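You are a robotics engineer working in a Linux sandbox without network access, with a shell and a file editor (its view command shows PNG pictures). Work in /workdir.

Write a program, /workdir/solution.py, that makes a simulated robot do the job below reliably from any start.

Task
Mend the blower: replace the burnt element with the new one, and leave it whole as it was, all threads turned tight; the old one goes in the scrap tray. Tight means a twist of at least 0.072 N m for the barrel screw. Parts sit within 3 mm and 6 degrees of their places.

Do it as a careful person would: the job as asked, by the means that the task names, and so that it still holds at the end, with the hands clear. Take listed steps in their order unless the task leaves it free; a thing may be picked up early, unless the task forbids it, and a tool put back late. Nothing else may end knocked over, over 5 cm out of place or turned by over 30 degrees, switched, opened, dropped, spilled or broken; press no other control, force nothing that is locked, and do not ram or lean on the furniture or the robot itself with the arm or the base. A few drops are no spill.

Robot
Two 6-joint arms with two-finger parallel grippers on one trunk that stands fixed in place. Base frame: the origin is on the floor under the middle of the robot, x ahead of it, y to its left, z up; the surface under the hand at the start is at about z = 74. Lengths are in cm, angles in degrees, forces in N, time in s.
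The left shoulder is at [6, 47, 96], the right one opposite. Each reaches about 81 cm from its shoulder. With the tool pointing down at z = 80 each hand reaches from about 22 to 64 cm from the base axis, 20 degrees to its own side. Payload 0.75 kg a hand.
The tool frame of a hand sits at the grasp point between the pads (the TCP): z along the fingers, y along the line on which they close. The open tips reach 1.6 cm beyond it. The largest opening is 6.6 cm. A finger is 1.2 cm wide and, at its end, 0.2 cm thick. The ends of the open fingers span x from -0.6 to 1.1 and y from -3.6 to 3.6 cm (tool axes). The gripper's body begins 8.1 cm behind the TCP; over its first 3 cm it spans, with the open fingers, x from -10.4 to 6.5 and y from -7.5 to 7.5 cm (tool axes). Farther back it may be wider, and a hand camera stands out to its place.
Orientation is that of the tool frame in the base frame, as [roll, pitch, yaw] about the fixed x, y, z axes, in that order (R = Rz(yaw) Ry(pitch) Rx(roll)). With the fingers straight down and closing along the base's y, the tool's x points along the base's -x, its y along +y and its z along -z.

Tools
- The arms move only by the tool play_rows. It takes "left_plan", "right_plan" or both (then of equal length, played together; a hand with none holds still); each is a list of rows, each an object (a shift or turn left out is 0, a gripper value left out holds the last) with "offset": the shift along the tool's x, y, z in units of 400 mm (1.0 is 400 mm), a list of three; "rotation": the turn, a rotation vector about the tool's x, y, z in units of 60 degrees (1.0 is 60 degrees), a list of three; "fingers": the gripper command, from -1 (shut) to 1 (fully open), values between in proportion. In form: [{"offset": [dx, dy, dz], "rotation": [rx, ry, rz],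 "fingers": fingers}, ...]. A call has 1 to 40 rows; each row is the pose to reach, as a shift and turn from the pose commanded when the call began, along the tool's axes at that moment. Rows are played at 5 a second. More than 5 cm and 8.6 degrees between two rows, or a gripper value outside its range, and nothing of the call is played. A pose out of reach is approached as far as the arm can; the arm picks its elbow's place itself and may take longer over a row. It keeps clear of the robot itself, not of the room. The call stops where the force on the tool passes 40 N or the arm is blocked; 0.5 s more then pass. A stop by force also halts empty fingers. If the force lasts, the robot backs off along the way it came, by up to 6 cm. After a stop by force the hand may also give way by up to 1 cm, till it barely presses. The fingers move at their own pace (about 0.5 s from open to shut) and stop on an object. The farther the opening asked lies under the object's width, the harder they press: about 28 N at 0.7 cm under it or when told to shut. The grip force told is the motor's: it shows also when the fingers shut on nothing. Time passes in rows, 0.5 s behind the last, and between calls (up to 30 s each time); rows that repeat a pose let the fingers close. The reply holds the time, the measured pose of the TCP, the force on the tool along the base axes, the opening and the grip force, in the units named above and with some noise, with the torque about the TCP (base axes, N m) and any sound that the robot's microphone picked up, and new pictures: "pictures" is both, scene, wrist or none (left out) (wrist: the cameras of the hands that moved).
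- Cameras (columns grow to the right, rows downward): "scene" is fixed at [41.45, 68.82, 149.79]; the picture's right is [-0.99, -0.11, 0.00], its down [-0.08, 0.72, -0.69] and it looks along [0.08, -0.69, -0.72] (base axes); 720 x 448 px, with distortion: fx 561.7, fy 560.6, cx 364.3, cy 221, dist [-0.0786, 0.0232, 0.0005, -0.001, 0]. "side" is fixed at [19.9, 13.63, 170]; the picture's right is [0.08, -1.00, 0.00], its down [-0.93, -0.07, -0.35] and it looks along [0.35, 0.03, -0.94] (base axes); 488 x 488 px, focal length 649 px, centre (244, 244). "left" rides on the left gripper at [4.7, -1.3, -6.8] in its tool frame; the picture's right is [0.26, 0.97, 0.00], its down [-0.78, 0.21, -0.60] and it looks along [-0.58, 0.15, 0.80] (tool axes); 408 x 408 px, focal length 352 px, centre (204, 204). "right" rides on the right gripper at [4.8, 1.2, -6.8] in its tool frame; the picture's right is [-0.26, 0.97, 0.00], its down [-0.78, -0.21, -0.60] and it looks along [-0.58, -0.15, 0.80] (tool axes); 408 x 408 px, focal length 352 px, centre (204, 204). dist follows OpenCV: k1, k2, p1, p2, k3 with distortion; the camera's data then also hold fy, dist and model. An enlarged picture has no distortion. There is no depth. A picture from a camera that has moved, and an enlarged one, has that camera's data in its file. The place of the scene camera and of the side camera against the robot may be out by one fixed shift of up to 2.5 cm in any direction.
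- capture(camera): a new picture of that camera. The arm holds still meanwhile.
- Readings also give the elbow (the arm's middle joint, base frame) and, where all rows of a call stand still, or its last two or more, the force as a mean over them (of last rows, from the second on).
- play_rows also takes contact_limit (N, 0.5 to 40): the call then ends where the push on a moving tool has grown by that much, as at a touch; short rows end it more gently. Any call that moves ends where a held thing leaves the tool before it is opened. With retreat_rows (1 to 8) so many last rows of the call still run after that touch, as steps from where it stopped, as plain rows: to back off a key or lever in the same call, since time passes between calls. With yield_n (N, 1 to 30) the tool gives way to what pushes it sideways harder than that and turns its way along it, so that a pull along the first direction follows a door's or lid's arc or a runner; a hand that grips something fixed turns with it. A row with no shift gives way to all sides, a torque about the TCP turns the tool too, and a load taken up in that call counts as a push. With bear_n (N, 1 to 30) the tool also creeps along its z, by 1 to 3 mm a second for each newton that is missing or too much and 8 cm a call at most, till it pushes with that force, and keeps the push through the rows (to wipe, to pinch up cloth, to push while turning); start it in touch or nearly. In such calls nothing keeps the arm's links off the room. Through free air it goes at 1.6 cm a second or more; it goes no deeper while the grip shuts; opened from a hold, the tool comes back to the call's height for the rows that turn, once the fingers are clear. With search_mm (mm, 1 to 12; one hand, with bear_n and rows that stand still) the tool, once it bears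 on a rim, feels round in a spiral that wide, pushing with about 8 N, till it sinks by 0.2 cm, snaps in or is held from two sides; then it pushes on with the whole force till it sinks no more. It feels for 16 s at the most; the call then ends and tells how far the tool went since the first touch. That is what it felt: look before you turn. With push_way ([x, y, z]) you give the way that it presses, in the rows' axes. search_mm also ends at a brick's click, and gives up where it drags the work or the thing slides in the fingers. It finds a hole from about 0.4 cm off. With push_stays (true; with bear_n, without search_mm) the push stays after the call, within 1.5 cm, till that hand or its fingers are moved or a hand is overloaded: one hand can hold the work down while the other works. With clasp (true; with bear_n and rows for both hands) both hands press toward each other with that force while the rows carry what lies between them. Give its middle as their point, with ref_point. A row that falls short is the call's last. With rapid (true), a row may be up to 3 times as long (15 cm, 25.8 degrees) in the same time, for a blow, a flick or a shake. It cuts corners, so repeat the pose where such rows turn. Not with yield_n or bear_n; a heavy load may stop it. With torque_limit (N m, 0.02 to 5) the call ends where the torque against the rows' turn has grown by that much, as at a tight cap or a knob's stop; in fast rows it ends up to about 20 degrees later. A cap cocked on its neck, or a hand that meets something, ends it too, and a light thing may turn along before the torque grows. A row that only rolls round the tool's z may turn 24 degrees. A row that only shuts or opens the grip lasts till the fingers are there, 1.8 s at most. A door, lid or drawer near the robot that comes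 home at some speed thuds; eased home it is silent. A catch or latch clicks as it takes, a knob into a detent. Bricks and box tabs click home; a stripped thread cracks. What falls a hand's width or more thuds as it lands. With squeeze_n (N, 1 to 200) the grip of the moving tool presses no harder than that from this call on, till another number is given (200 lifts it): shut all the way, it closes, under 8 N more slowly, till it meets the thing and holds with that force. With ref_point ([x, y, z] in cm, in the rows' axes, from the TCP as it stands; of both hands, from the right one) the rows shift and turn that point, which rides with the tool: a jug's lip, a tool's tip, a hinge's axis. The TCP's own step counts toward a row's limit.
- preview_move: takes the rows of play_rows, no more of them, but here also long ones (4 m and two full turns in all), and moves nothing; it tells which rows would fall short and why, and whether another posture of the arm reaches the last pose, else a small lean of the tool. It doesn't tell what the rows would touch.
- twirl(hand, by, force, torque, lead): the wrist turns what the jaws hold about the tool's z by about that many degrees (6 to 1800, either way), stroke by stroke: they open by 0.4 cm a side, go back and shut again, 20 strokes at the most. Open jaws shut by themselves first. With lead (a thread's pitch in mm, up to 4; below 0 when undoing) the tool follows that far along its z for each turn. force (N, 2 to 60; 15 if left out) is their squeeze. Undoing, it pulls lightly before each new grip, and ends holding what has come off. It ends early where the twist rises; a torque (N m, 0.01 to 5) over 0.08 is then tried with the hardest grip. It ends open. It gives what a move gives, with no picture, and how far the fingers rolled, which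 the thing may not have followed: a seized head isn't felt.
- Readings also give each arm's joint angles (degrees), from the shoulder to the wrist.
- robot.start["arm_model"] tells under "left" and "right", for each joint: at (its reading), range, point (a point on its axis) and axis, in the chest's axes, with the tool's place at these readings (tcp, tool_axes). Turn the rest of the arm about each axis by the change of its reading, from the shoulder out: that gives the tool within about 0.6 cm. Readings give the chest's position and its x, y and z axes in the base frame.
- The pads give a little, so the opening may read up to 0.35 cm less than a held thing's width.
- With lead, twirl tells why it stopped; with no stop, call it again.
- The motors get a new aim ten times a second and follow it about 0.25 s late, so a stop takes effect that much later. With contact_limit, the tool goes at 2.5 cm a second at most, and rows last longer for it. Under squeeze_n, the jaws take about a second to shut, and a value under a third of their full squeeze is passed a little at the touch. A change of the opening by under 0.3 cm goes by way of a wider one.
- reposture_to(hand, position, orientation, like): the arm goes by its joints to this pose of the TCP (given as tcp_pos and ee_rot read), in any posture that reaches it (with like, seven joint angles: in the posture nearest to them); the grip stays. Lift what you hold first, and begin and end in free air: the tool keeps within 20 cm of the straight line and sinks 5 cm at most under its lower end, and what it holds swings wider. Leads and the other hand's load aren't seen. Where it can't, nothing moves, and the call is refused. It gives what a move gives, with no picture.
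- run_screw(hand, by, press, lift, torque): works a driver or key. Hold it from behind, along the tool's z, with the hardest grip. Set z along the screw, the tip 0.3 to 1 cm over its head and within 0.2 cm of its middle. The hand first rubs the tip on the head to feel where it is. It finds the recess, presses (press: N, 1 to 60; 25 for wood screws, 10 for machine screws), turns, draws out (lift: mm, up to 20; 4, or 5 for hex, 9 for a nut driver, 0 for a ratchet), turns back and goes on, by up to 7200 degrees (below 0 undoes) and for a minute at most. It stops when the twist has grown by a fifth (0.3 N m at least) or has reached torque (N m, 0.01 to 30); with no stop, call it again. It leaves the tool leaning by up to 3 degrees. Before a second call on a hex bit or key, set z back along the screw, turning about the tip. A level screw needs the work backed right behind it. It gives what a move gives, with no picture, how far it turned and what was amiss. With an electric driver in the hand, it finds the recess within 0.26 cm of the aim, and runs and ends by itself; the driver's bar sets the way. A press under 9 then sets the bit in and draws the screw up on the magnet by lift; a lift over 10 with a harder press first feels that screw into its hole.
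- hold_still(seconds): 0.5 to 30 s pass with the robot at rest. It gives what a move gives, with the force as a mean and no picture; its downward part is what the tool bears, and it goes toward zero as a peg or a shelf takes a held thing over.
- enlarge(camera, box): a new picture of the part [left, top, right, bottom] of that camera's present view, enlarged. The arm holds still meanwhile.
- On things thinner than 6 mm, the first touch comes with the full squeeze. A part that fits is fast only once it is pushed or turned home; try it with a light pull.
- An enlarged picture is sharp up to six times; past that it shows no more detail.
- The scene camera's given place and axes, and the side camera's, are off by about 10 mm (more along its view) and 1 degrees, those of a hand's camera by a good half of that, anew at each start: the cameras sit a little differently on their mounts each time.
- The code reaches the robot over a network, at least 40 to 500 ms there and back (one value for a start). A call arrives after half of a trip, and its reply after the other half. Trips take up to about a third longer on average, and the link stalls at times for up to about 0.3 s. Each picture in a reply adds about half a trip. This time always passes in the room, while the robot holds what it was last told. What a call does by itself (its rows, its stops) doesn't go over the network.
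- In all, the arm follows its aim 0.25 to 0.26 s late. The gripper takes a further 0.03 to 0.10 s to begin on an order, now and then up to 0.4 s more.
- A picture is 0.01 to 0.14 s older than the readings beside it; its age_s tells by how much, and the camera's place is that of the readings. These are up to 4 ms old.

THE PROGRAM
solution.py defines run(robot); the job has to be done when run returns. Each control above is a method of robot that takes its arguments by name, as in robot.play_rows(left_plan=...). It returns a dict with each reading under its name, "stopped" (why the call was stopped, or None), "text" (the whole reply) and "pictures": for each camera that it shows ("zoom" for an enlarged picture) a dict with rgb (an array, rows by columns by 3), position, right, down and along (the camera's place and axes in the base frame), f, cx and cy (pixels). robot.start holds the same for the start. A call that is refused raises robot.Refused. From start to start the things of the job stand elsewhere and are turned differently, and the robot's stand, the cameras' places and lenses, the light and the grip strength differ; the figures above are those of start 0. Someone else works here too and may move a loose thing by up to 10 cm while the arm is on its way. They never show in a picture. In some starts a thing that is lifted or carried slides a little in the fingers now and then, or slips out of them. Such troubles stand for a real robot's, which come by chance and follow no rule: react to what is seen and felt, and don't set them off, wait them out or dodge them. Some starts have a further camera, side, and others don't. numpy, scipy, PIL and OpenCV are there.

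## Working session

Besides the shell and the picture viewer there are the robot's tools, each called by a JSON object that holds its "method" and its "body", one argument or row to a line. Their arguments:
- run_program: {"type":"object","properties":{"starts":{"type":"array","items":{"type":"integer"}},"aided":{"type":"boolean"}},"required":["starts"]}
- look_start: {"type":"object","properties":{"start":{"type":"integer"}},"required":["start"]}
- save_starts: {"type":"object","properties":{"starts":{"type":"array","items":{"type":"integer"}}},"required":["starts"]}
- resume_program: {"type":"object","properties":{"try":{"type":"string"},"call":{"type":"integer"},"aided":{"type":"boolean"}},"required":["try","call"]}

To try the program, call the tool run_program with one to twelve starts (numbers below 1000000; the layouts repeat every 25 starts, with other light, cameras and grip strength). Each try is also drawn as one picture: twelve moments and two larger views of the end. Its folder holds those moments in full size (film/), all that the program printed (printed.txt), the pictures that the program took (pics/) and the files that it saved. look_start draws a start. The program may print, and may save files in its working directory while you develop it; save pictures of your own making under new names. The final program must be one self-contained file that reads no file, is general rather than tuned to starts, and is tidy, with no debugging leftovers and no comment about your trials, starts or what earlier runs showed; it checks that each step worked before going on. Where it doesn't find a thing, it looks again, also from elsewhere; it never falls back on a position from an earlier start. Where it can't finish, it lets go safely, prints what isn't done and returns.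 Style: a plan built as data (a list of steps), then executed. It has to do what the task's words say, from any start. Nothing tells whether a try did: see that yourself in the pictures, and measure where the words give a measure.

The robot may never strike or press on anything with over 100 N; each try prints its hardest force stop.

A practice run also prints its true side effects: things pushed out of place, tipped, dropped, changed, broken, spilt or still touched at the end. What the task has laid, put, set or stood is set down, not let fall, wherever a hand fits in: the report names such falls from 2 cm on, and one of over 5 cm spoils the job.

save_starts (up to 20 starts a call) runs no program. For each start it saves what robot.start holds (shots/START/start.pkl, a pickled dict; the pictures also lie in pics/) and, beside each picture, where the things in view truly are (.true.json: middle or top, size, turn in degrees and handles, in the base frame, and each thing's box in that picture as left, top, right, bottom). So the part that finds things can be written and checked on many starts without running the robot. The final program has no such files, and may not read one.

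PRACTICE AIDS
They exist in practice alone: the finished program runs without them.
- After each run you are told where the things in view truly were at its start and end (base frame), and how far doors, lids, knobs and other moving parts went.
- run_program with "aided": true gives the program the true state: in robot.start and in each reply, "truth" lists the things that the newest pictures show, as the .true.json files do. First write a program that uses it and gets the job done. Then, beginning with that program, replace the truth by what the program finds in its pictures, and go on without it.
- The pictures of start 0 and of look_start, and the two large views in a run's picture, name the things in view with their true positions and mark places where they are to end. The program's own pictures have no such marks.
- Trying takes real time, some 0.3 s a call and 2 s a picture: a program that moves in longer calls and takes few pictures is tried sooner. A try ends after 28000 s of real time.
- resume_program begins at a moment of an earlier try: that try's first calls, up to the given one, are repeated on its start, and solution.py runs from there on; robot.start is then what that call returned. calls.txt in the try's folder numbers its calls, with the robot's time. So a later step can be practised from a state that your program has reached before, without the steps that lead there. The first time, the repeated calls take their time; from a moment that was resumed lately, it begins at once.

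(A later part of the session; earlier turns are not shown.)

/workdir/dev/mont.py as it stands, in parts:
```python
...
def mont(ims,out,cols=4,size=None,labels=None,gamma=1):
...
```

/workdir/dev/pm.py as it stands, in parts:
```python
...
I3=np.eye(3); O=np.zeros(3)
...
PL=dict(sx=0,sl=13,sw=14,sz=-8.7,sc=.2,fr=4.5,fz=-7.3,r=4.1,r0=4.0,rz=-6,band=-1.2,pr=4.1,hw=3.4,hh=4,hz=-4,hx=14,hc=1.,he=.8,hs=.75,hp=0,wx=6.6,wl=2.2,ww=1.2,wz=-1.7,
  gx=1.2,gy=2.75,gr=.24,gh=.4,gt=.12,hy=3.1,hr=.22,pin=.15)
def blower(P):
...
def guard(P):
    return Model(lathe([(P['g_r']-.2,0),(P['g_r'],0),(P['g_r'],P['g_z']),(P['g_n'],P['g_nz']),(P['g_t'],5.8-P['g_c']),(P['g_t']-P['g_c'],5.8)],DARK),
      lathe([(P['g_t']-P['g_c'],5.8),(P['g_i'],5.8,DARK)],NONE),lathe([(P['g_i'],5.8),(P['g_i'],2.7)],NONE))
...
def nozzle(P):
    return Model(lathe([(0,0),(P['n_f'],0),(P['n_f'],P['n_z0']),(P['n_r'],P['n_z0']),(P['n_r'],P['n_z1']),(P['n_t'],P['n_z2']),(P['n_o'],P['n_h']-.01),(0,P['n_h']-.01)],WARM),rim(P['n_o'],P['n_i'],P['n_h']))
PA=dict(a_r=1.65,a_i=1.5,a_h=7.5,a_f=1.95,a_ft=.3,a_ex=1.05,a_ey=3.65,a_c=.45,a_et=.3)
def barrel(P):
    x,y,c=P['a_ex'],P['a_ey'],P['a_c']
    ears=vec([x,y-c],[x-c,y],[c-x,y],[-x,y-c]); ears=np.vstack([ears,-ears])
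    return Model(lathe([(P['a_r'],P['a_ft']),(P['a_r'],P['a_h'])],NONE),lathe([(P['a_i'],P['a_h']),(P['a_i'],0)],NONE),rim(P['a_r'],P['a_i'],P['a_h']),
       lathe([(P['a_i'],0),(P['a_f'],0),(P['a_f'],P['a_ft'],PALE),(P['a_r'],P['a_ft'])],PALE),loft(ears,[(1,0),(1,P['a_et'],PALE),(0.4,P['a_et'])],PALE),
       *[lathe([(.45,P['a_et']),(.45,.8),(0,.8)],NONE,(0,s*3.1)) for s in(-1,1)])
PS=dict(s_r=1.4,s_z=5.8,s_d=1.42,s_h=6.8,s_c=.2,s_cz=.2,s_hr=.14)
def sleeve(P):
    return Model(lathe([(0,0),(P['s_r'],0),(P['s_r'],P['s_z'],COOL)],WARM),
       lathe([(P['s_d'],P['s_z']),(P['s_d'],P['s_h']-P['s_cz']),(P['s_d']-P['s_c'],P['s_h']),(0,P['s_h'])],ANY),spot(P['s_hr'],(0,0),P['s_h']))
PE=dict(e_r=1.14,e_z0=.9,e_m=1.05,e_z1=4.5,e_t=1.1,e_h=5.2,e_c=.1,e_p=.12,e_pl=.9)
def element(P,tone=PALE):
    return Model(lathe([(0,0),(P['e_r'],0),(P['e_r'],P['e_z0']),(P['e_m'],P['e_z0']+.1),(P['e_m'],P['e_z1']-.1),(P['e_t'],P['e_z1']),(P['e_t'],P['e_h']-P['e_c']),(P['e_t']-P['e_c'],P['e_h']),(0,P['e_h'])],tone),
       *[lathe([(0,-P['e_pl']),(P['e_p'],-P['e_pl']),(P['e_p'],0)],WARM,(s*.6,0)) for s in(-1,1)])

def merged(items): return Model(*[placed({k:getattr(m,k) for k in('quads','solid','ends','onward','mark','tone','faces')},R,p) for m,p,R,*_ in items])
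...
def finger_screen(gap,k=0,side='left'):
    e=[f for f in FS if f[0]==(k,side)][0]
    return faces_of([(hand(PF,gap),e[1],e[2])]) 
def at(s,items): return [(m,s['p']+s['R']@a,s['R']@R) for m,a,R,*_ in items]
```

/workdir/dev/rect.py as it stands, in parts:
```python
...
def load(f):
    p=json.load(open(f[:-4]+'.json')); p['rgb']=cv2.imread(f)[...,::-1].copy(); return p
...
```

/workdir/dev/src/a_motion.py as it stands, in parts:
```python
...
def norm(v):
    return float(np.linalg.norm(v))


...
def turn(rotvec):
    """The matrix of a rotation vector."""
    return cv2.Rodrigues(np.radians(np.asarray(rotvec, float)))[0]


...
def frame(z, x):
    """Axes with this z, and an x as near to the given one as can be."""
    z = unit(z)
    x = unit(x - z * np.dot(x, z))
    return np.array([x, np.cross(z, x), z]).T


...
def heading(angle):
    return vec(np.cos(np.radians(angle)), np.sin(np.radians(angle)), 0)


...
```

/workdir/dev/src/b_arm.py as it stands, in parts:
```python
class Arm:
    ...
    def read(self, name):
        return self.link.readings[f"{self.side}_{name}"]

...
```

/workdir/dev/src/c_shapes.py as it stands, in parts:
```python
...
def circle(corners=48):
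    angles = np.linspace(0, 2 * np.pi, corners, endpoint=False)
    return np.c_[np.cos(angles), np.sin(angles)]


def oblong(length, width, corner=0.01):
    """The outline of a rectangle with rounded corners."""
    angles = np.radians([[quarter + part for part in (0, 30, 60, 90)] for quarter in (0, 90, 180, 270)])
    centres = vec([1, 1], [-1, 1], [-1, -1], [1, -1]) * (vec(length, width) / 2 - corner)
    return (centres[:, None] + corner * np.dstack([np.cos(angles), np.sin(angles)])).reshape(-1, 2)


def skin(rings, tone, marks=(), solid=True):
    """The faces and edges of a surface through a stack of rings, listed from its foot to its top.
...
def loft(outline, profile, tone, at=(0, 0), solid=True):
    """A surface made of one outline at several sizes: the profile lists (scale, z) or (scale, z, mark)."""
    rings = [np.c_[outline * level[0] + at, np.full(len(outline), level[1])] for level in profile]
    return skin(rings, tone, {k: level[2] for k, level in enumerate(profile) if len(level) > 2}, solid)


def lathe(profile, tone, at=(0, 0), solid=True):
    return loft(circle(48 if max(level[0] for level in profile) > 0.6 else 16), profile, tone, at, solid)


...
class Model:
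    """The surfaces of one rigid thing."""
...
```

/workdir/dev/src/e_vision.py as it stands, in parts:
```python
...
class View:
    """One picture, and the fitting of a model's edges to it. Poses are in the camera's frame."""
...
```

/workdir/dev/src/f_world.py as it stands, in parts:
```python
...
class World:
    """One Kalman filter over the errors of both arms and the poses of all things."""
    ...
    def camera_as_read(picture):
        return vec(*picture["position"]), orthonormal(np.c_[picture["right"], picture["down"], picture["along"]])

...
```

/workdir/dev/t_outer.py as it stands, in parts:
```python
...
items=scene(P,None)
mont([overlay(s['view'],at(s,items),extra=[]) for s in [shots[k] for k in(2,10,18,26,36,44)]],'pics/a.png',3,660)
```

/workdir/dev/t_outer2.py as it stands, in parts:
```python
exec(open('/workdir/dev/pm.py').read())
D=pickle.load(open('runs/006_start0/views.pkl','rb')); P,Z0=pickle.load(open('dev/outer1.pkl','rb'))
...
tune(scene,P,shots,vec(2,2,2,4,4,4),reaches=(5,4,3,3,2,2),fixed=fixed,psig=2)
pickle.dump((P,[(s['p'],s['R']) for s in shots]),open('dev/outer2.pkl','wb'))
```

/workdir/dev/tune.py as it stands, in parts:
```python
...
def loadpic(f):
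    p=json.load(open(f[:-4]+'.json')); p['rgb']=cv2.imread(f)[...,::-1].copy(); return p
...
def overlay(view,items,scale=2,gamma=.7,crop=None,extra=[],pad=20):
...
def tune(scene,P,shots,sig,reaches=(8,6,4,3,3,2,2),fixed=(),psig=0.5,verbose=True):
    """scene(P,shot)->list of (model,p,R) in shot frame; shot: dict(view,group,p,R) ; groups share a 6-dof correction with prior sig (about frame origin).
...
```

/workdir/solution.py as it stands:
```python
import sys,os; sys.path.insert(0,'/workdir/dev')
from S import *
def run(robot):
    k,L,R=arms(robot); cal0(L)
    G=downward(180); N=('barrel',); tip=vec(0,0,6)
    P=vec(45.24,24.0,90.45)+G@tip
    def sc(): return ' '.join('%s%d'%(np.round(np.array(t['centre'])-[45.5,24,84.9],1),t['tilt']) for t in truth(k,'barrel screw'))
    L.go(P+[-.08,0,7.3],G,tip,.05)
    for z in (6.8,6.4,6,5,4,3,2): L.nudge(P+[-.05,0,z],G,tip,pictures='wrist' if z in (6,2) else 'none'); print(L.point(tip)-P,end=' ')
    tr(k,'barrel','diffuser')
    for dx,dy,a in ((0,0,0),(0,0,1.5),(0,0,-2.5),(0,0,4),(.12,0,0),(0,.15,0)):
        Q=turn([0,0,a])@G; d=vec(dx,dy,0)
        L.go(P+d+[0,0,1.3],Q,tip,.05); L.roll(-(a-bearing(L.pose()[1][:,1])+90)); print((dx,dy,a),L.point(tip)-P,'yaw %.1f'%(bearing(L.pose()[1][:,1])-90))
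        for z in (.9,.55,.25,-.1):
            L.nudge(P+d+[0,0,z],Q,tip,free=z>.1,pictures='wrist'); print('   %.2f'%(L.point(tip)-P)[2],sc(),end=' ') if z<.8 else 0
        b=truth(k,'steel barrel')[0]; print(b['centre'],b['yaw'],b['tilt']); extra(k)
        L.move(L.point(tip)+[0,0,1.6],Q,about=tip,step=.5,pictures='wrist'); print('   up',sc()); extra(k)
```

```bash
cd /workdir; cat > dev/t_inner.py <<'EOF'
exec(open('/workdir/dev/pm.py').read())
P,_=pickle.load(open('dev/outer2.pkl','rb'))
for k in PL:
    if k in 'sl sw sz hx hw hz'.split(): P[k]*=1.006
P.update(df=0,dcx=0,dcy=0,**PA,**PS,**PE)
sets={'barrel':['008_start0/pics/048_left','045_start0/pics/434_left','045_start0/pics/440_left','036_start0/pics/086_zoom','036_start0/pics/090_zoom','036_start0/pics/085_left','036_start0/pics/089_left','036_start0/pics/094_left','036_start0/pics/098_left','036_start0/pics/095_zoom','036_start0/pics/100_zoom'],
 'sleeve':['046_start0/pics/468_left','046_start0/pics/470_left','046_start0/pics/474_left'],'old':['047_start0/pics/498_left','047_start0/pics/500_left','047_start0/pics/503_left'],
 'bare':['047_start0/pics/517_left','048_start0/pics/518_left']}
def scene(P,s):
    it=[(blower(P),O,I3)]
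    if s['key']=='barrel': it+=[(barrel(P),O,I3),(sleeve(P),O,I3)]
    if s['key']=='sleeve': it+=[(sleeve(P),O,I3)]
    if s['key']=='old': it+=[(element(P,DARK),O,I3)]
    return it
shots=[]
for key,fs in sets.items():
    for f in fs:
        pic=loadpic('runs/'+f+'.png'); eye,ax=World.camera_as_read(pic); v=View(pic); s=dict(view=v,key=key,group=f)
        p,R=ax.T@(vec(45.5,24,84.4)-eye),ax.T
        gap=2.5 if '036' in f or key=='bare' else 6.6 if f[-8:-5] not in('474','503') else 2.6
        s['screen']=finger_screen(gap)
        best=None
        M=merged(scene(P,s))
        if 'zoom' in f:
            b=shots[[x['group'] for x in shots].index(f[:-8]+'%03d_left'%(int(f[-8:-5])-(2 if '100' in f else 1)))] if 0 else None
        for rep in range(3):
            ch,cov,fo,n=v.fit(M,p,R,np.diag(vec(.8,.8,.8,2,2,2)**2),s['screen'])
            if best is None or fo>best[0]: best=fo,p+ch[:3],turn(ch[3:])@R
            if rep==0: p,R=best[1:]
        s['p'],s['R']=best[1:]; s['fo']=best[0]; print(f,round(best[0],2),n); shots.append(s)
pickle.dump([(s['group'],s['key'],s['p'],s['R']) for s in shots],open('dev/inner0.pkl','wb'))
mont([overlay(s['view'],at(s,scene(P,s)),extra=[],gamma=.9) for s in shots],'pics/a.png',5,400)
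EOF
time python3 dev/t_inner.py | tail -22
```

```text
008_start0/pics/048_left 0.7 335
045_start0/pics/434_left 0.66 321
045_start0/pics/440_left 0.63 281
036_start0/pics/086_zoom 0.61 261
036_start0/pics/090_zoom 0.69 276
036_start0/pics/085_left 0.61 293
036_start0/pics/089_left 0.69 283
036_start0/pics/094_left 0.64 291
036_start0/pics/098_left 0.75 328
036_start0/pics/095_zoom 0.6 257
036_start0/pics/100_zoom 0.74 255
046_start0/pics/468_left 0.9 367
046_start0/pics/470_left 0.88 334
046_start0/pics/474_left 0.73 278
047_start0/pics/498_left 0.85 347
047_start0/pics/500_left 0.79 306
047_start0/pics/503_left 0.66 260
047_start0/pics/517_left 0.69 343
048_start0/pics/518_left 0.71 344
real	0m11.939s
user	0m21.285s
sys	0m0.840s
```

View /workdir/pics/a.png

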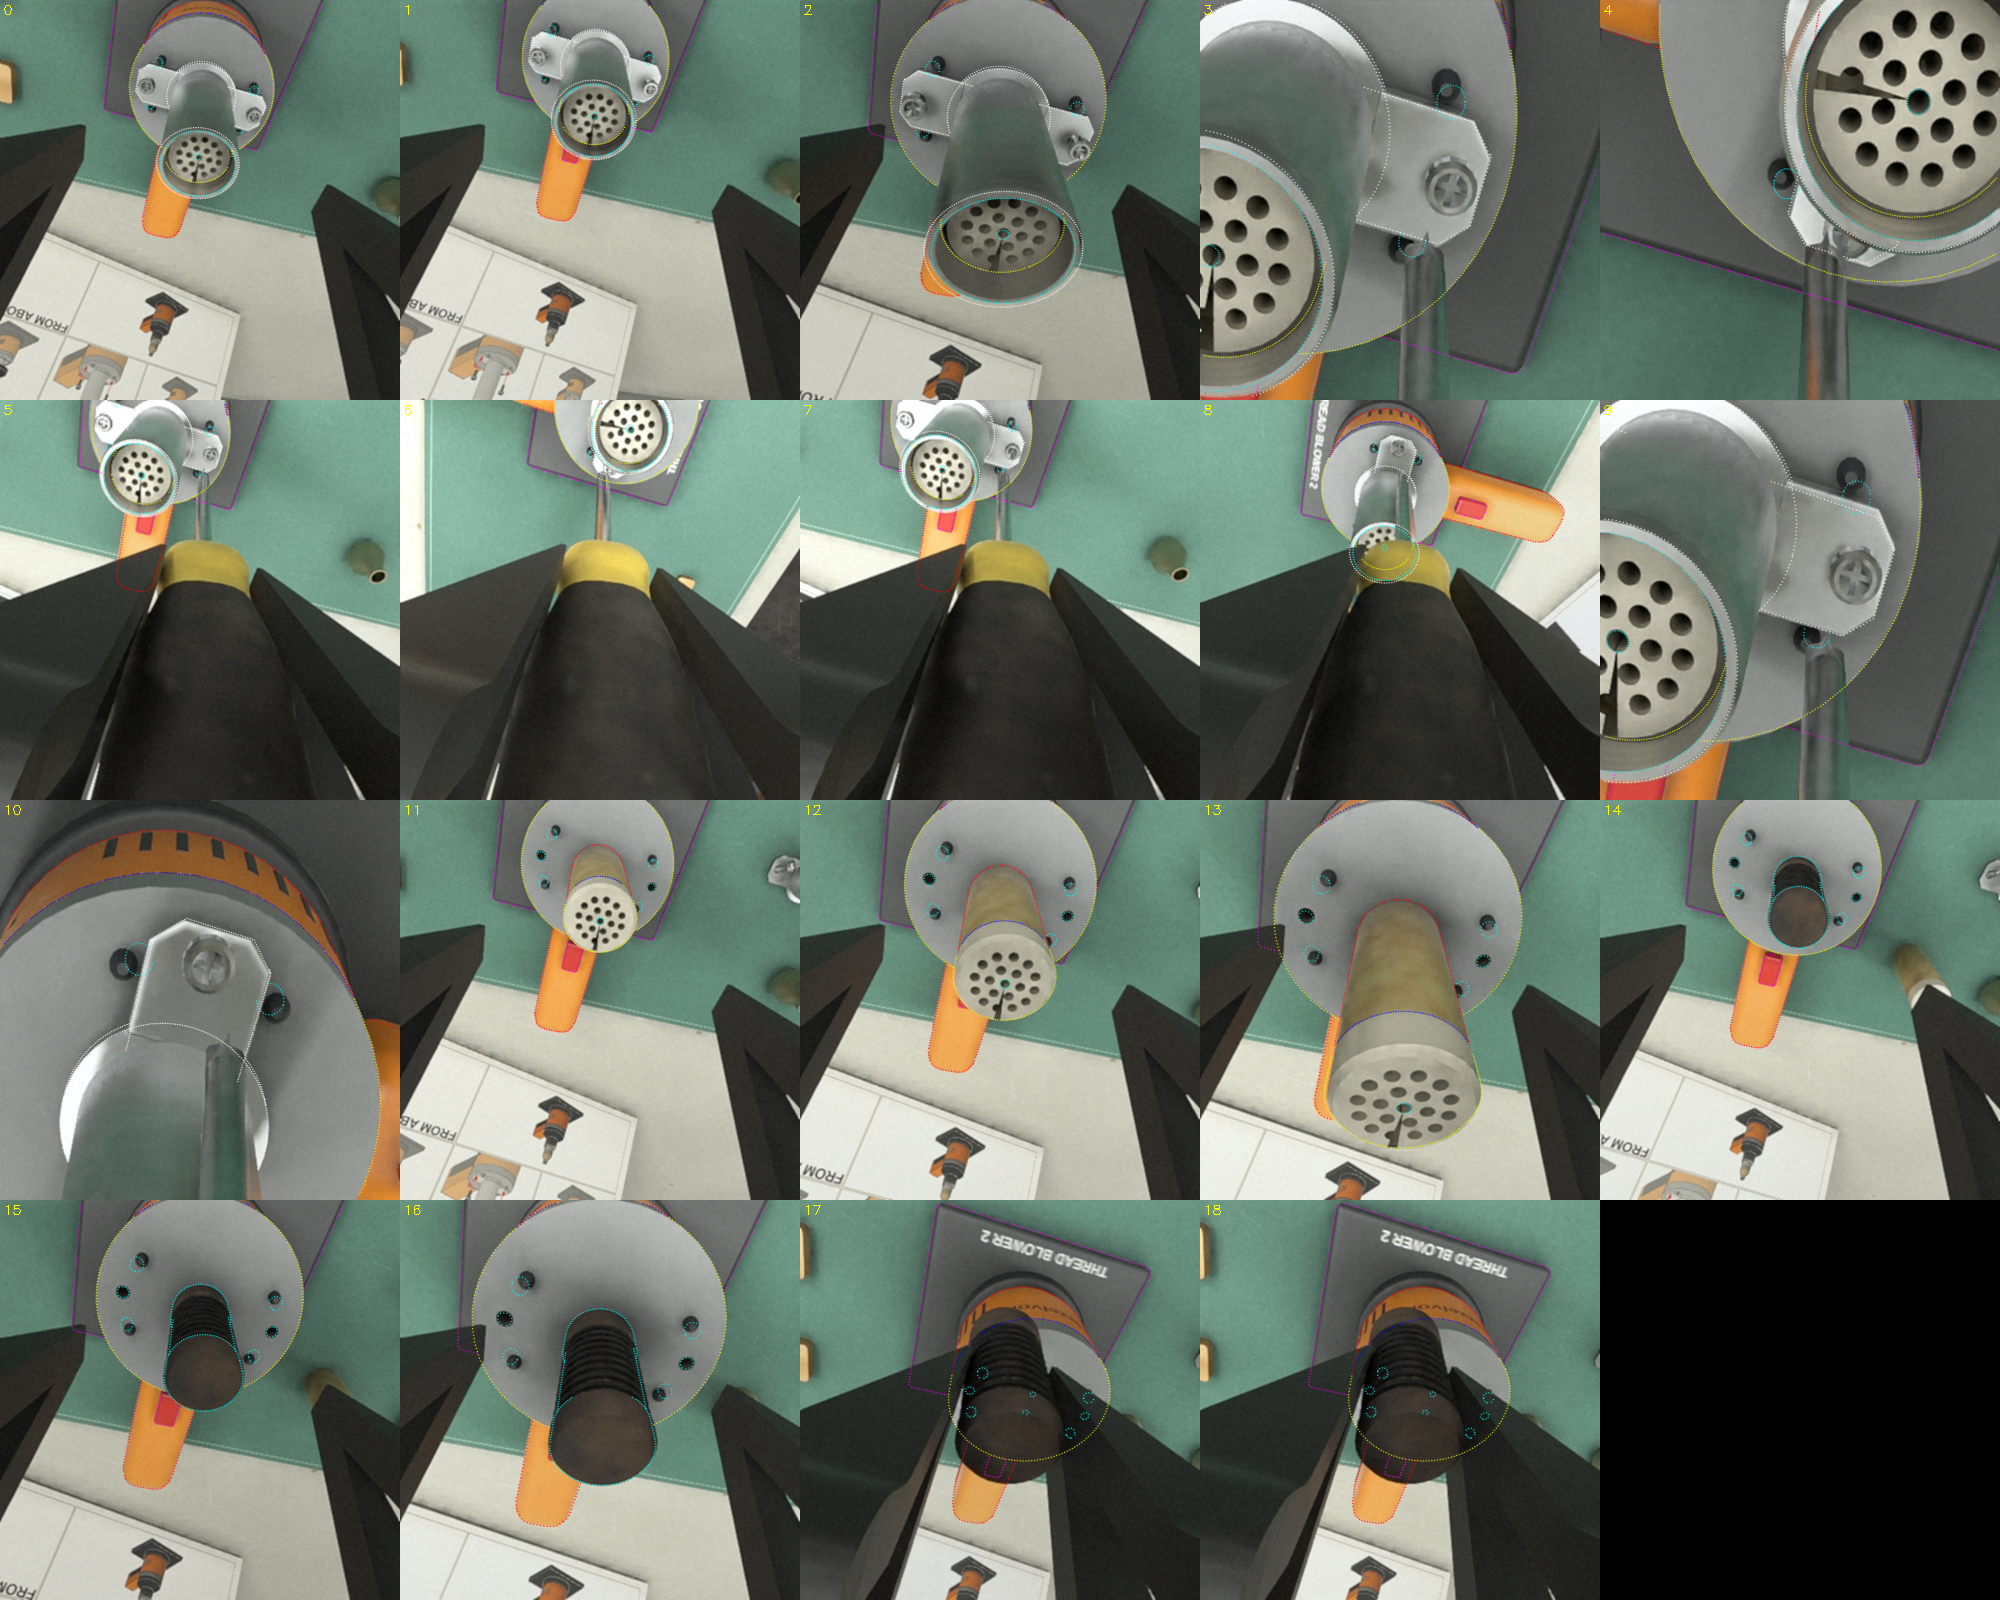

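```bash
cd /workdir; cat > dev/t_inner2.py <<'EOF'
exec(open('/workdir/dev/t_inner.py').read().split('shots=[]')[0])
P.update(gx=1.35,gy=2.65,ax=0,ay=0,ayaw=0,ssx=0,ssy=0)
shots=[]
for f,key,p,R in pickle.load(open('dev/inner0.pkl','rb')):
    if key=='bare': continue
    gap=2.5 if '036' in f else 6.6 if f[-8:-5] not in('474','503') else 2.6
    shots.append(dict(view=View(loadpic('runs/'+f+'.png')),key=key,group=f,p=p,R=R,screen=finger_screen(gap)))
free='gx gy gr gh gt hr pr band r0 fz wx wl ww wz a_r a_i a_f a_ft a_ex a_ey a_c a_et s_r s_z s_d s_h s_c s_cz s_hr e_r e_m e_t e_h e_z1 e_z0 e_c sl sw sz'.split()
tune(scene,P,shots,vec(2,2,2,4,4,4),reaches=(8,6,5,4,3,3,2,2),fixed=[k for k in P if k not in free],psig=.2)
pickle.dump(P,open('dev/inner1.pkl','wb'))
mont([overlay(s['view'],at(s,scene(P,s)),extra=[],gamma=.9) for s in [shots[k] for k in(2,3,4,10,13,16)]],'pics/a.png',3,640)
EOF
time python3 dev/t_inner2.py | tail -22
```

```text
8 median 0.53 in1 0.64
6 median 0.37 in1 0.79
5 median 0.31 in1 0.83
4 median 0.26 in1 0.87
3 median 0.23 in1 0.88
3 median 0.23 in1 0.86
2 median 0.23 in1 0.86
2 median 0.22 in1 0.86
sl=12.952(0.020), sw=13.938(0.015), sz=-8.473(0.025), fz=-6.822(0.200), r0=3.831(0.200), band=-1.185(0.020), pr=4.102(0.002), wx=6.348(0.023), wl=1.941(0.027), ww=1.096(0.010), wz=-1.545(0.038), gx=1.404(0.002), gy=2.604(0.002), gr=0.244(0.002), gh=0.322(0.023), gt=0.120(0.200), hr=0.255(0.004), a_r=1.571(0.002), a_i=1.441(0.002), a_f=1.957(0.002), a_ft=0.346(0.012), a_ex=1.087(0.002), a_ey=3.634(0.003), a_c=0.475(0.004), a_et=0.394(0.007), s_r=1.378(0.003), s_z=5.767(0.009), s_d=1.399(0.002), s_h=6.806(0.004), s_c=0.131(0.005), s_cz=0.167(0.006), s_hr=0.141(0.001), e_r=1.147(0.004), e_z0=0.712(0.144), e_m=1.120(0.003), e_z1=3.929(0.058), e_t=1.139(0.003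), e_h=5.343(0.069), e_c=0.314(0.071)
real	0m10.087s
user	0m16.451s
sys	0m0.910s
```

View /workdir/pics/a.png

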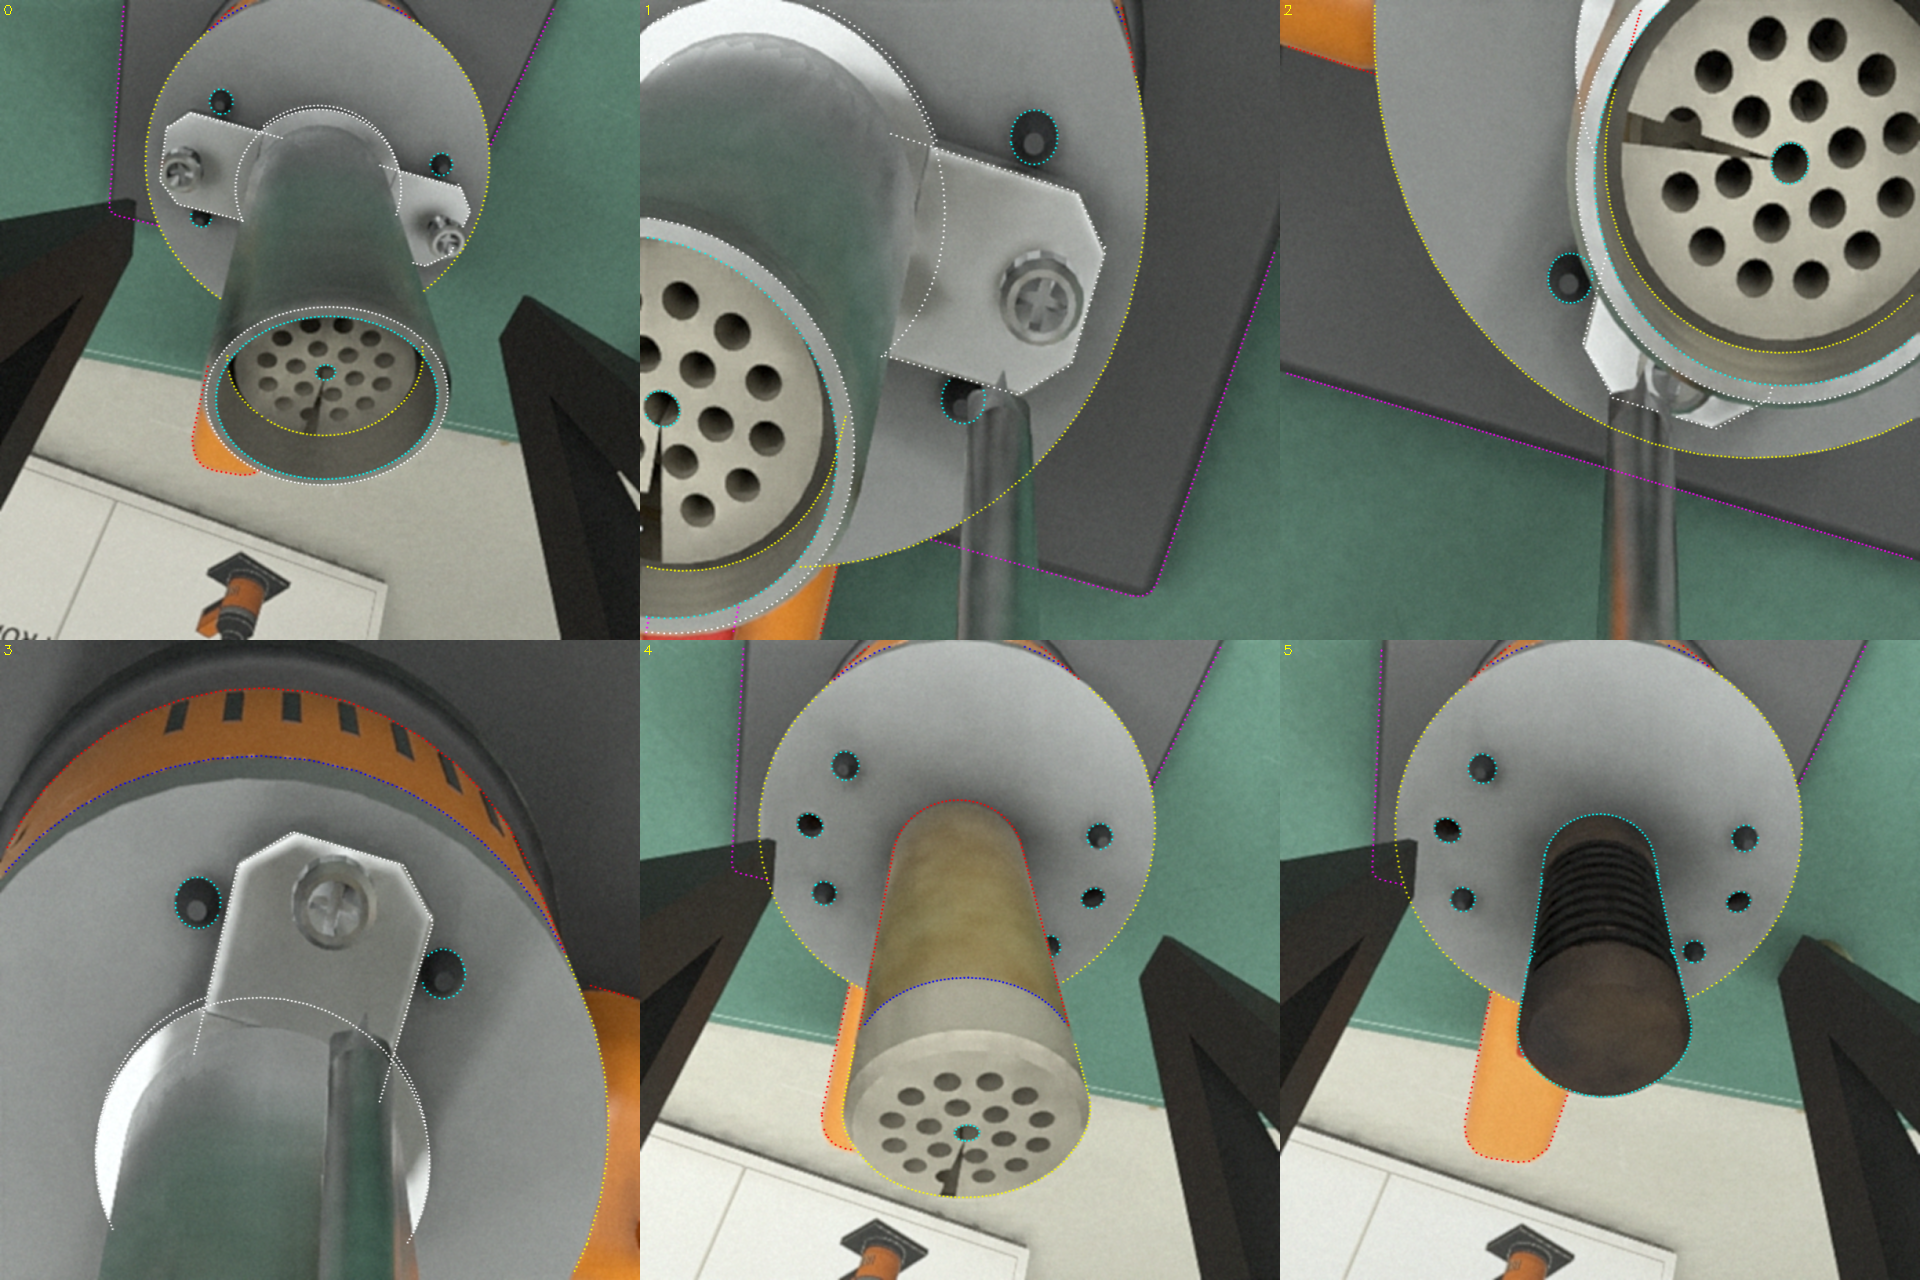

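```bash
cd /workdir; cat >> dev/pm.py <<'EOF'
US=[0,.25,.8,1.6,3,4.6,6,7.5,8.8,9.6,10.4,11.1,11.5]
PD={**{'d%d'%k:r for k,r in enumerate([.7,1.1,1.4,1.5,1.6,1.65,1.55,1.3,1.1,1.05,1.2,1.2,1.0])},'du1':1.6,'du2':8.8,'due':11.7,'dre':.7,'dn':3.,'da':.93,'dsr':.275,'dsh':19.3,'dtr':.2,'dtu':19.9,'du0':0,'dtip':20.4}
def squircle(n,a,corners=32):
    c=circle(corners); return np.sign(c)*np.abs(c)**(2/n)*[a,1]
def driver(P):
    u=list(US); u[0]=P['du0']; u[3]=P['du1']; u[8]=P['du2']; pr=[(P['d%d'%k],x-9) for k,x in enumerate(u)]; o=squircle(P['dn'],P['da'])
    return Model(loft(o,[(0,pr[0][1])]+pr[:3]+[pr[3]+(COOL,)],WARM),loft(o,pr[3:8]+[pr[8]+(WARM,)],DARK),loft(o,pr[8:]+[(P['dre'],P['due']-9),(0,P['due']-9)],WARM),
      lathe([(P['dsr'],P['due']-9),(P['dsr'],P['dsh']-9),(P['dtr'],P['dtu']-9),(0.03,P['dtip']-9)],ANY))
PT=dict(tl=12,tw=9,th=2.8,tc=1.,tb=.95,tt=.25)
def tray(P):
    o=oblong(P['tl'],P['tw'],P['tc']); i=oblong(P['tl']-2*P['tt'],P['tw']-2*P['tt'],P['tc']-P['tt'])
    ring=lambda o,z:np.c_[o,np.full(len(o),z)]
    return Model(skin([ring(o*0,0),ring(o*P['tb'],0),ring(o,P['th']),ring(i,P['th'])],NOT_GREEN),skin([ring(i,P['th']),ring(i*P['tb'],.4),ring(i*0,.4)],NONE))
EOF
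cat > dev/t_drv.py <<'EOF'
exec(open('/workdir/dev/pm.py').read())
D=pickle.load(open('runs/006_start0/views.pkl','rb')); P0,Z0=pickle.load(open('dev/outer2.pkl','rb'))
P={**PD,**PT,**PE,'x':-11.5,'y':-25.2,'z':-7.95,'rx':0,'rz':0,'tx':5.5,'ty':-30,'trz':0,'ex':9.4,'ey':-21.6,'ez':-8.3,'eyaw':0,'eroll':0}
RD=frame(Y,Z)
def scene(P,s):
    if s['key']=='far': 
        Re=frame(heading(19+P['eyaw']*10),Z)@turn([0,0,P['eroll']*30])
        return [(driver(P),vec(P['x'],P['y'],P['z']),turn([P['rx']*5,0,P['rz']*5])@RD),(tray(P),vec(P['tx'],P['ty'],-9.4),turn([0,0,90+5*P['trz']])),(element(P),vec(P['ex'],P['ey'],P['ez'])-Re[:,2]*2.15,Re),(BL,O,I3,0),(GU,O,I3,0),(BA,O,I3,0),(NO,vec(0,0,6.9),I3,0)]
    return [(driver(P),O,I3)]
BL,GU,BA,NO=blower(P0),guard(P0),barrel(PA),nozzle(P0)
scr=finger_screen(6.6)
shots=[dict(view=View(d[1]),group=k,p=p,R=R,key='far',screen=scr) for k,(d,(p,R)) in enumerate(zip(D,Z0))]
free='x y z rx rz tx ty trz ex ey eyaw'.split()
sig=np.diag(vec(.01,.01,.02,.02,.02,.02)**2)
tune(scene,P,shots,sig,reaches=(12,8,5),fixed=[k for k in P if k not in free],psig=1)
tune(scene,P,shots,sig,reaches=(5,4,3,2),fixed=['y','e_pl','e_p'],psig=.2)
pickle.dump(P,open('dev/drv1.pkl','wb'))
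ims=[]
for k in (10,14,20,24):
    s=shots[k]; it=at(s,scene(P,s))
    ims+=[overlay(s['view'],it[:3],crop=[j],extra=it[3:],pad=8) for j in range(3)]
mont(ims,'pics/a.png',6,330)
EOF
time python3 dev/t_drv.py | tail -22
```

```text
12 median 0.86 in1 0.54
8 median 0.65 in1 0.63
5 median 0.63 in1 0.67
x=-11.435(0.006), y=-26.349(0.020), z=-8.275(0.015), rx=0.160(0.017), rz=-0.118(0.007), tx=5.517(0.005), ty=-29.884(0.007), trz=0.000(0.016), ex=9.457(0.007), ey=-21.613(0.006), eyaw=0.039(0.017)
5 median 0.61 in1 0.69
4 median 0.31 in1 0.87
3 median 0.30 in1 0.87
2 median 0.30 in1 0.86
d0=0.633(0.182), d1=1.100(0.200), d2=1.288(0.023), d3=1.505(0.038), d4=1.625(0.017), d5=1.629(0.018), d6=1.590(0.018), d7=1.537(0.016), d8=1.245(0.016), d9=1.216(0.022), d10=1.327(0.015), d11=1.189(0.020), d12=0.861(0.028), du1=2.653(0.058), du2=8.977(0.031), due=11.532(0.112), dre=0.891(0.148), dn=2.738(0.098), da=0.931(0.022), dsr=0.170(0.004), dsh=19.301(0.200), dtr=0.168(0.021), dtu=19.955(0.096), du0=0.056(0.187), dtip=20.355(0.094), tl=12.007(0.038), tw=9.053(0.017), th=2.796(0.025), tc=0.723(0.036), tb=0.941(0.003), tt=0.250(0.200), e_r=1.108(0.011), e_z0=0.844(0.026), e_m=0.929(0.006), e_z1=4.582(0.028), e_t=1.098(0.016), e_h=5.172(0.017), e_c=0.208(0.033), x=-11.422(0.006), z=-8.052(0.018), rx=-0.283(0.028), rz=-0.074(0.008), tx=5.496(0.009), ty=-29.858(0.020), trz=0.034(0.016), ex=9.339(0.012), ey=-21.332(0.019), ez=-7.939(0.024), eyaw=-0.026(0.017), eroll=-0.659(0.034)
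real	0m7.272s
user	0m8.571s
sys	0m0.382s
```

View /workdir/pics/a.png

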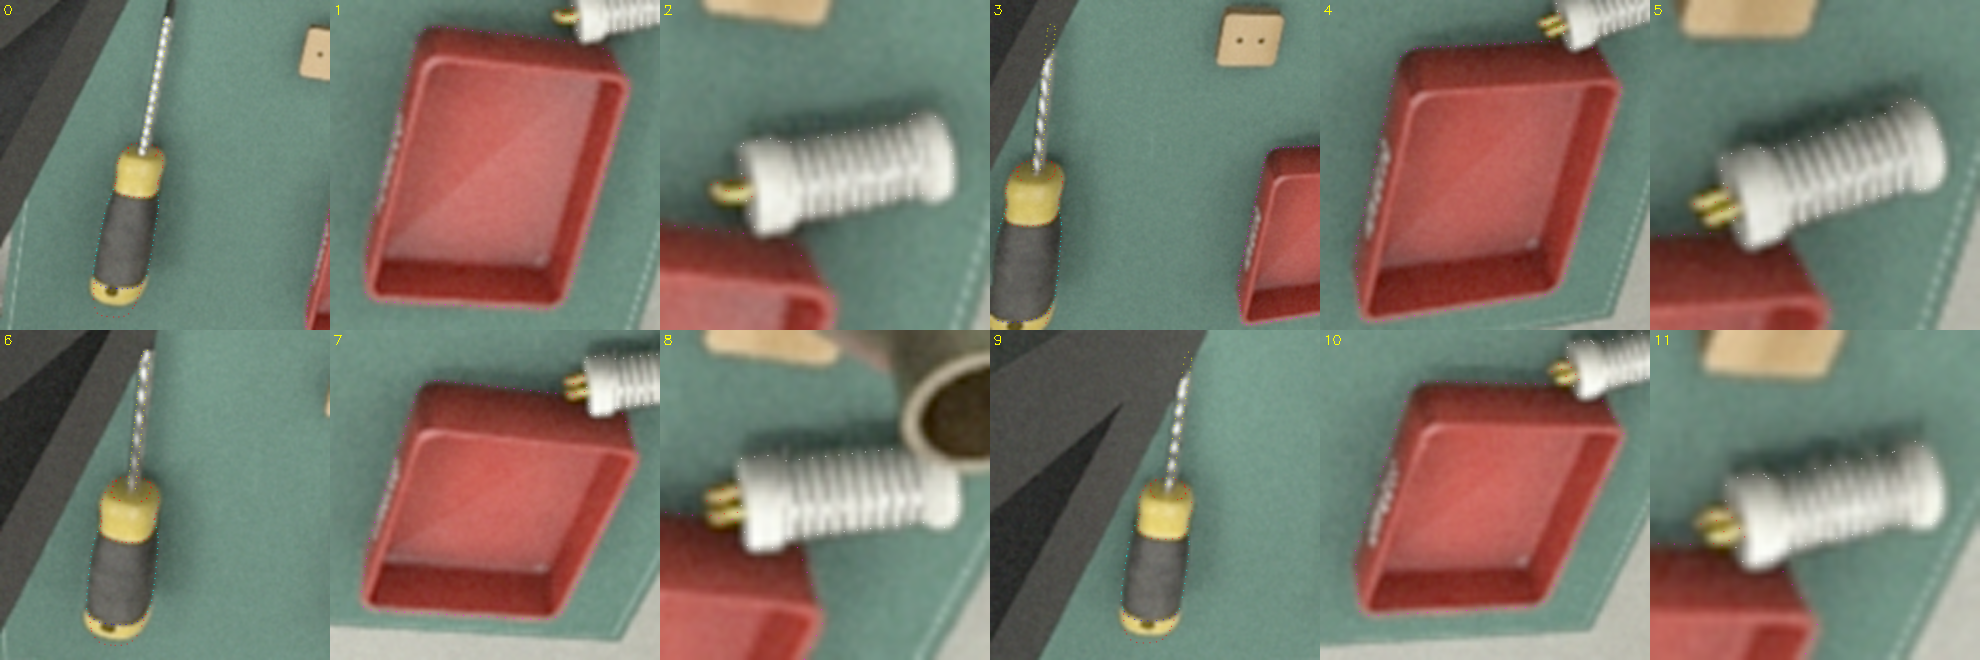

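```bash
cd /workdir; python3 - <<'EOF'
import pickle,sys,numpy as np,json,glob
np.set_printoptions(precision=1,suppress=True)
for k in range(25):
    T={}
    for f in glob.glob('shots/%d/pics/*true.json'%k):
        d=json.load(open(f)); d=d if isinstance(d,list) else d.get('things',d)
        for t in d:
            if 'centre' in t: T[t['name']]=t
    b=np.array(T['nozzle']['centre'][:2]) if 'nozzle' in T else np.array(T['hand blower']['centre'][:2])-[3.7,0]
    out='%2d B%s'%(k,b)
    for n in('new element','scrap tray','cross screwdriver'):
        if n not in T: out+=' ?';continue
        c=np.array(T[n]['centre'][:2]); dl=np.linalg.norm(c-[6,47]); dr=np.linalg.norm(c-[6,-47])
        out+=' | %s y%4d L%.0f R%.0f'%(c-b,T[n]['yaw'],dl,dr)
    s=pickle.load(open('shots/%d/start.pkl'%k,'rb'))
    print(out,np.round(s['left_tcp_pos']),np.round(s['right_tcp_pos']))
EOF
cat runs/044_start0/solution.py
```

```text
 0 B[45.5 24. ] | [  9.4 -21.6] y -71 L66 R70 | [  5.5 -30. ] y -90 L70 R61 | [-11.5 -24. ] y  90 L55 R55 [ 40.  31. 109.] [ 29.  -4. 106.]
 1 B[50.5 19. ] | [-5.1 -9.6] y  97 L54 R69 | [  5.5 -30. ] y -90 L77 R62 | [-11.5 -24. ] y  90 L62 R53 [ 40.  35. 109.] [ 28.  -7. 106.]
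 2 B[50.5 19. ] | [  7.8 -10.4] y-179 L65 R76 | [  7.9 -23.3] y   7 L73 R68 | [-11.5 -24. ] y  90 L62 R53 [ 29.  20. 112.] [ 29.  -4. 107.]
 3 B[45.5 19. ] | [-0.9 10. ] y  48 L43 R85 | [  6.  -25.7] y 111 L70 R61 | [-11.5 -24. ] y  90 L59 R50 [ 28.  22. 113.] [ 35.  -5. 101.]
 4 B[40.5 14. ] | [  2.5 -15.7] y  32 L61 R58 | [  4.2 -25. ] y   3 L70 R53 | [-11.5 -24. ] y  90 L61 R44 [ 29.  20. 112.] [ 34.  -7. 101.]
 5 B[40.5  9. ] | [  7.3 -12.8] y  85 L66 R60 | [  6.3 -26. ] y  41 L76 R51 | [-11.5 -24. ] y  90 L66 R39 [ 30.  19. 112.] [ 27. -11. 109.]
 6 B[40.5 19. ] | [ -1.3 -21.9] y  19 L60 R55 | [  5.5 -30. ] y -90 L70 R54 | [-11.5 -24. ] y  90 L57 R48 [ 42.  30. 104.] [ 35.  -4. 101.]
 7 B[40.5 14. ] | [ 11.  -16.2] y-171 L67 R64 | [  5.5 -30. ] y -90 L75 R51 | [-11.5 -24. ] y  90 L61 R44 [ 31.  17. 107.] [ 28.  -5. 106.]
 8 B[45.5  9. ] | [ 11.1 -22.9] y  81 L79 R60 | [  1.2 -24. ] y 169 L74 R52 | [-11.5 -24. ] y  90 L68 R43 [ 37.  20. 105.] [ 32. -16. 108.]
 9 B[45.5  9. ] | [ 3.5 12.1] y  28 L50 R81 | [  5.5 -30. ] y -90 L82 R52 | [-11.5 -24. ] y  90 L68 R43 [ 34.  24. 108.] [ 33. -12. 101.]
10 B[40.5 14. ] | [ 12.2 -10.1] y 155 L64 R69 | [  5.5 -30. ] y -90 L75 R51 | [-11.5 -24. ] y  90 L61 R44 [ 35.  22. 101.] [ 35.  -6. 101.]
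11 B[40.5 14. ] | [  1.7 -15.2] y  12 L60 R58 | [  5.5 -30. ] y -90 L75 R51 | [-11.5 -24. ] y  90 L61 R44 [ 36.  21. 101.] [ 33. -11. 101.]
12 B[40.5 19. ] | [ -6.6 -17.6] y -83 L53 R56 | [  5.5 -30. ] y -90 L70 R54 | [-11.5 -24. ] y  90 L57 R48 [ 32.  27. 112.] [ 29.  -1. 106.]
13 B[50.5 14. ] | [ -4.3 -11. ] y  36 L60 R64 | [  4.1 -24.4] y -95 L75 R61 | [-11.5 -24. ] y  90 L66 R50 [ 33.  25. 104.] [ 34. -10. 103.]
14 B[40.5 14. ] | [ 10.2 -14.6] y  13 L65 R64 | [  4.5 -25.6] y -84 L70 R53 | [-11.5 -24. ] y  90 L61 R44 [ 31.  17. 112.] [ 34.  -7. 101.]
15 B[40.5  9. ] | [14.  -9.8] y 158 L68 R67 | [  5.3 -23.5] y 180 L73 R51 | [-11.5 -24. ] y  90 L66 R39 [ 30.  74. 108.] [ 28.  -8. 107.]
16 B[40.5  9. ] | [ 11.2 -13.8] y 123 L69 R62 | [  2.5 -24.6] y-169 L73 R49 | [-11.5 -24. ] y  90 L66 R39 [ 32.  14. 101.] [ 27. -10. 107.]
17 B[45.5  9. ] | [  8.8 -11.8] y  64 L69 R65 | [  5.5 -30. ] y -90 L82 R52 | [-11.5 -24. ] y  90 L68 R43 [ 32.  14. 106.] [ 27. -10. 108.]
18 B[45.5 14. ] | [  3.8 -11.3] y 150 L62 R66 | [  5.5 -30. ] y -90 L77 R55 | [-11.5 -24. ] y  90 L64 R46 [ 40.  21. 101.] [ 35.  -5. 101.]
19 B[40.5 14. ] | [  2.  -14.6] y 177 L60 R59 | [  6.1 -24.7] y  25 L71 R54 | [-11.5 -24. ] y  90 L61 R44 [ 41.  33. 106.] [ 34.  -7. 101.]
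20 B[40.5 14. ] | [ 11.9 -12.3] y  65 L65 R67 | [  5.5 -30. ] y -90 L75 R51 | [-11.5 -24. ] y  90 L61 R44 [ 33.  25. 110.] [ 28.  -5. 107.]
21 B[40.5 19. ] | [-6.8 10. ] y 153 L33 R81 | [  5.5 -30. ] y -90 L70 R54 | [-11.5 -24. ] y  90 L57 R48 [ 36.  29. 104.] [ 29.  -0. 104.]
22 B[40.5 24. ] | [  8.3 -12.4] y-151 L56 R73 | [  5.5 -30. ] y -90 L66 R57 | [-11.5 -24. ] y  90 L52 R52 [ 31.  28. 113.] [ 35.  -1. 101.]
23 B[40.5 14. ] | [  3.9 -18. ] y  21 L64 R58 | [  5.5 -30. ] y -90 L75 R51 | [-11.5 -24. ] y  90 L61 R44 [ 28.  76. 109.] [ 33. -11. 101.]
24 B[40.5 14. ] | [  3.7 -13.9] y-179 L60 R61 | [  5.5 -30. ] y -90 L75 R51 | [-11.5 -24. ] y  90 L61 R44 [ 28.  21. 113.] [ 28.  -8. 106.]
import sys,os; sys.path.insert(0,'/workdir/dev')
from S import *
def drv(k):
    t=truth(k,'driver')
    if t: print('   drv',t[0]['centre'],t[0]['handles'],t[0]['tilt'],t[0]['foot_top_z'])
def run(robot):
    k,L,R=arms(robot)
    H=vec(33.5,8,92.); az=unit(vec(27.5,55,0))
    Q=frame(-Z,az)@swing(Z,vec(.043,-.05,1))
    L.move(vec(34.2,12,107),L.pose()[1]); L.sweep(L.reach(vec(34.2,9.5,104),Q)); L.go(vec(34.17,9.48,94.44),Q)
    G=frame(az,-Z)
    R.sweep(R.reach(H-9*az,G,vec(63,34,104,0,-48,0))); R.go(H-3*az,G); R.go(H,G)
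    R.set_fingers(0,5,squeeze_n=200,pictures='both'); show(R); drv(k)
    L.set_fingers(6.6,3); L.move(vec(34.2,9.5,108),Q); L.move(vec(40,24,106),downward(180))
    G=downward(90)
    R.sweep(R.reach(vec(34,.6,95),G)); R.go(vec(34,.6,79),G); R.move(vec(34,.5,76.6),G,step=.6); R.set_fingers(6.6,3,pictures='both'); drv(k); extra(k)
    R.move(vec(34,.6,90),G); R.sweep(R.reach(vec(30,-25,105),downward(180)))
    G=turn([1.5,1.5,0])@downward(180)
    L.go(vec(45.13,24.6,98),G); k.call('capture',camera='left')
```

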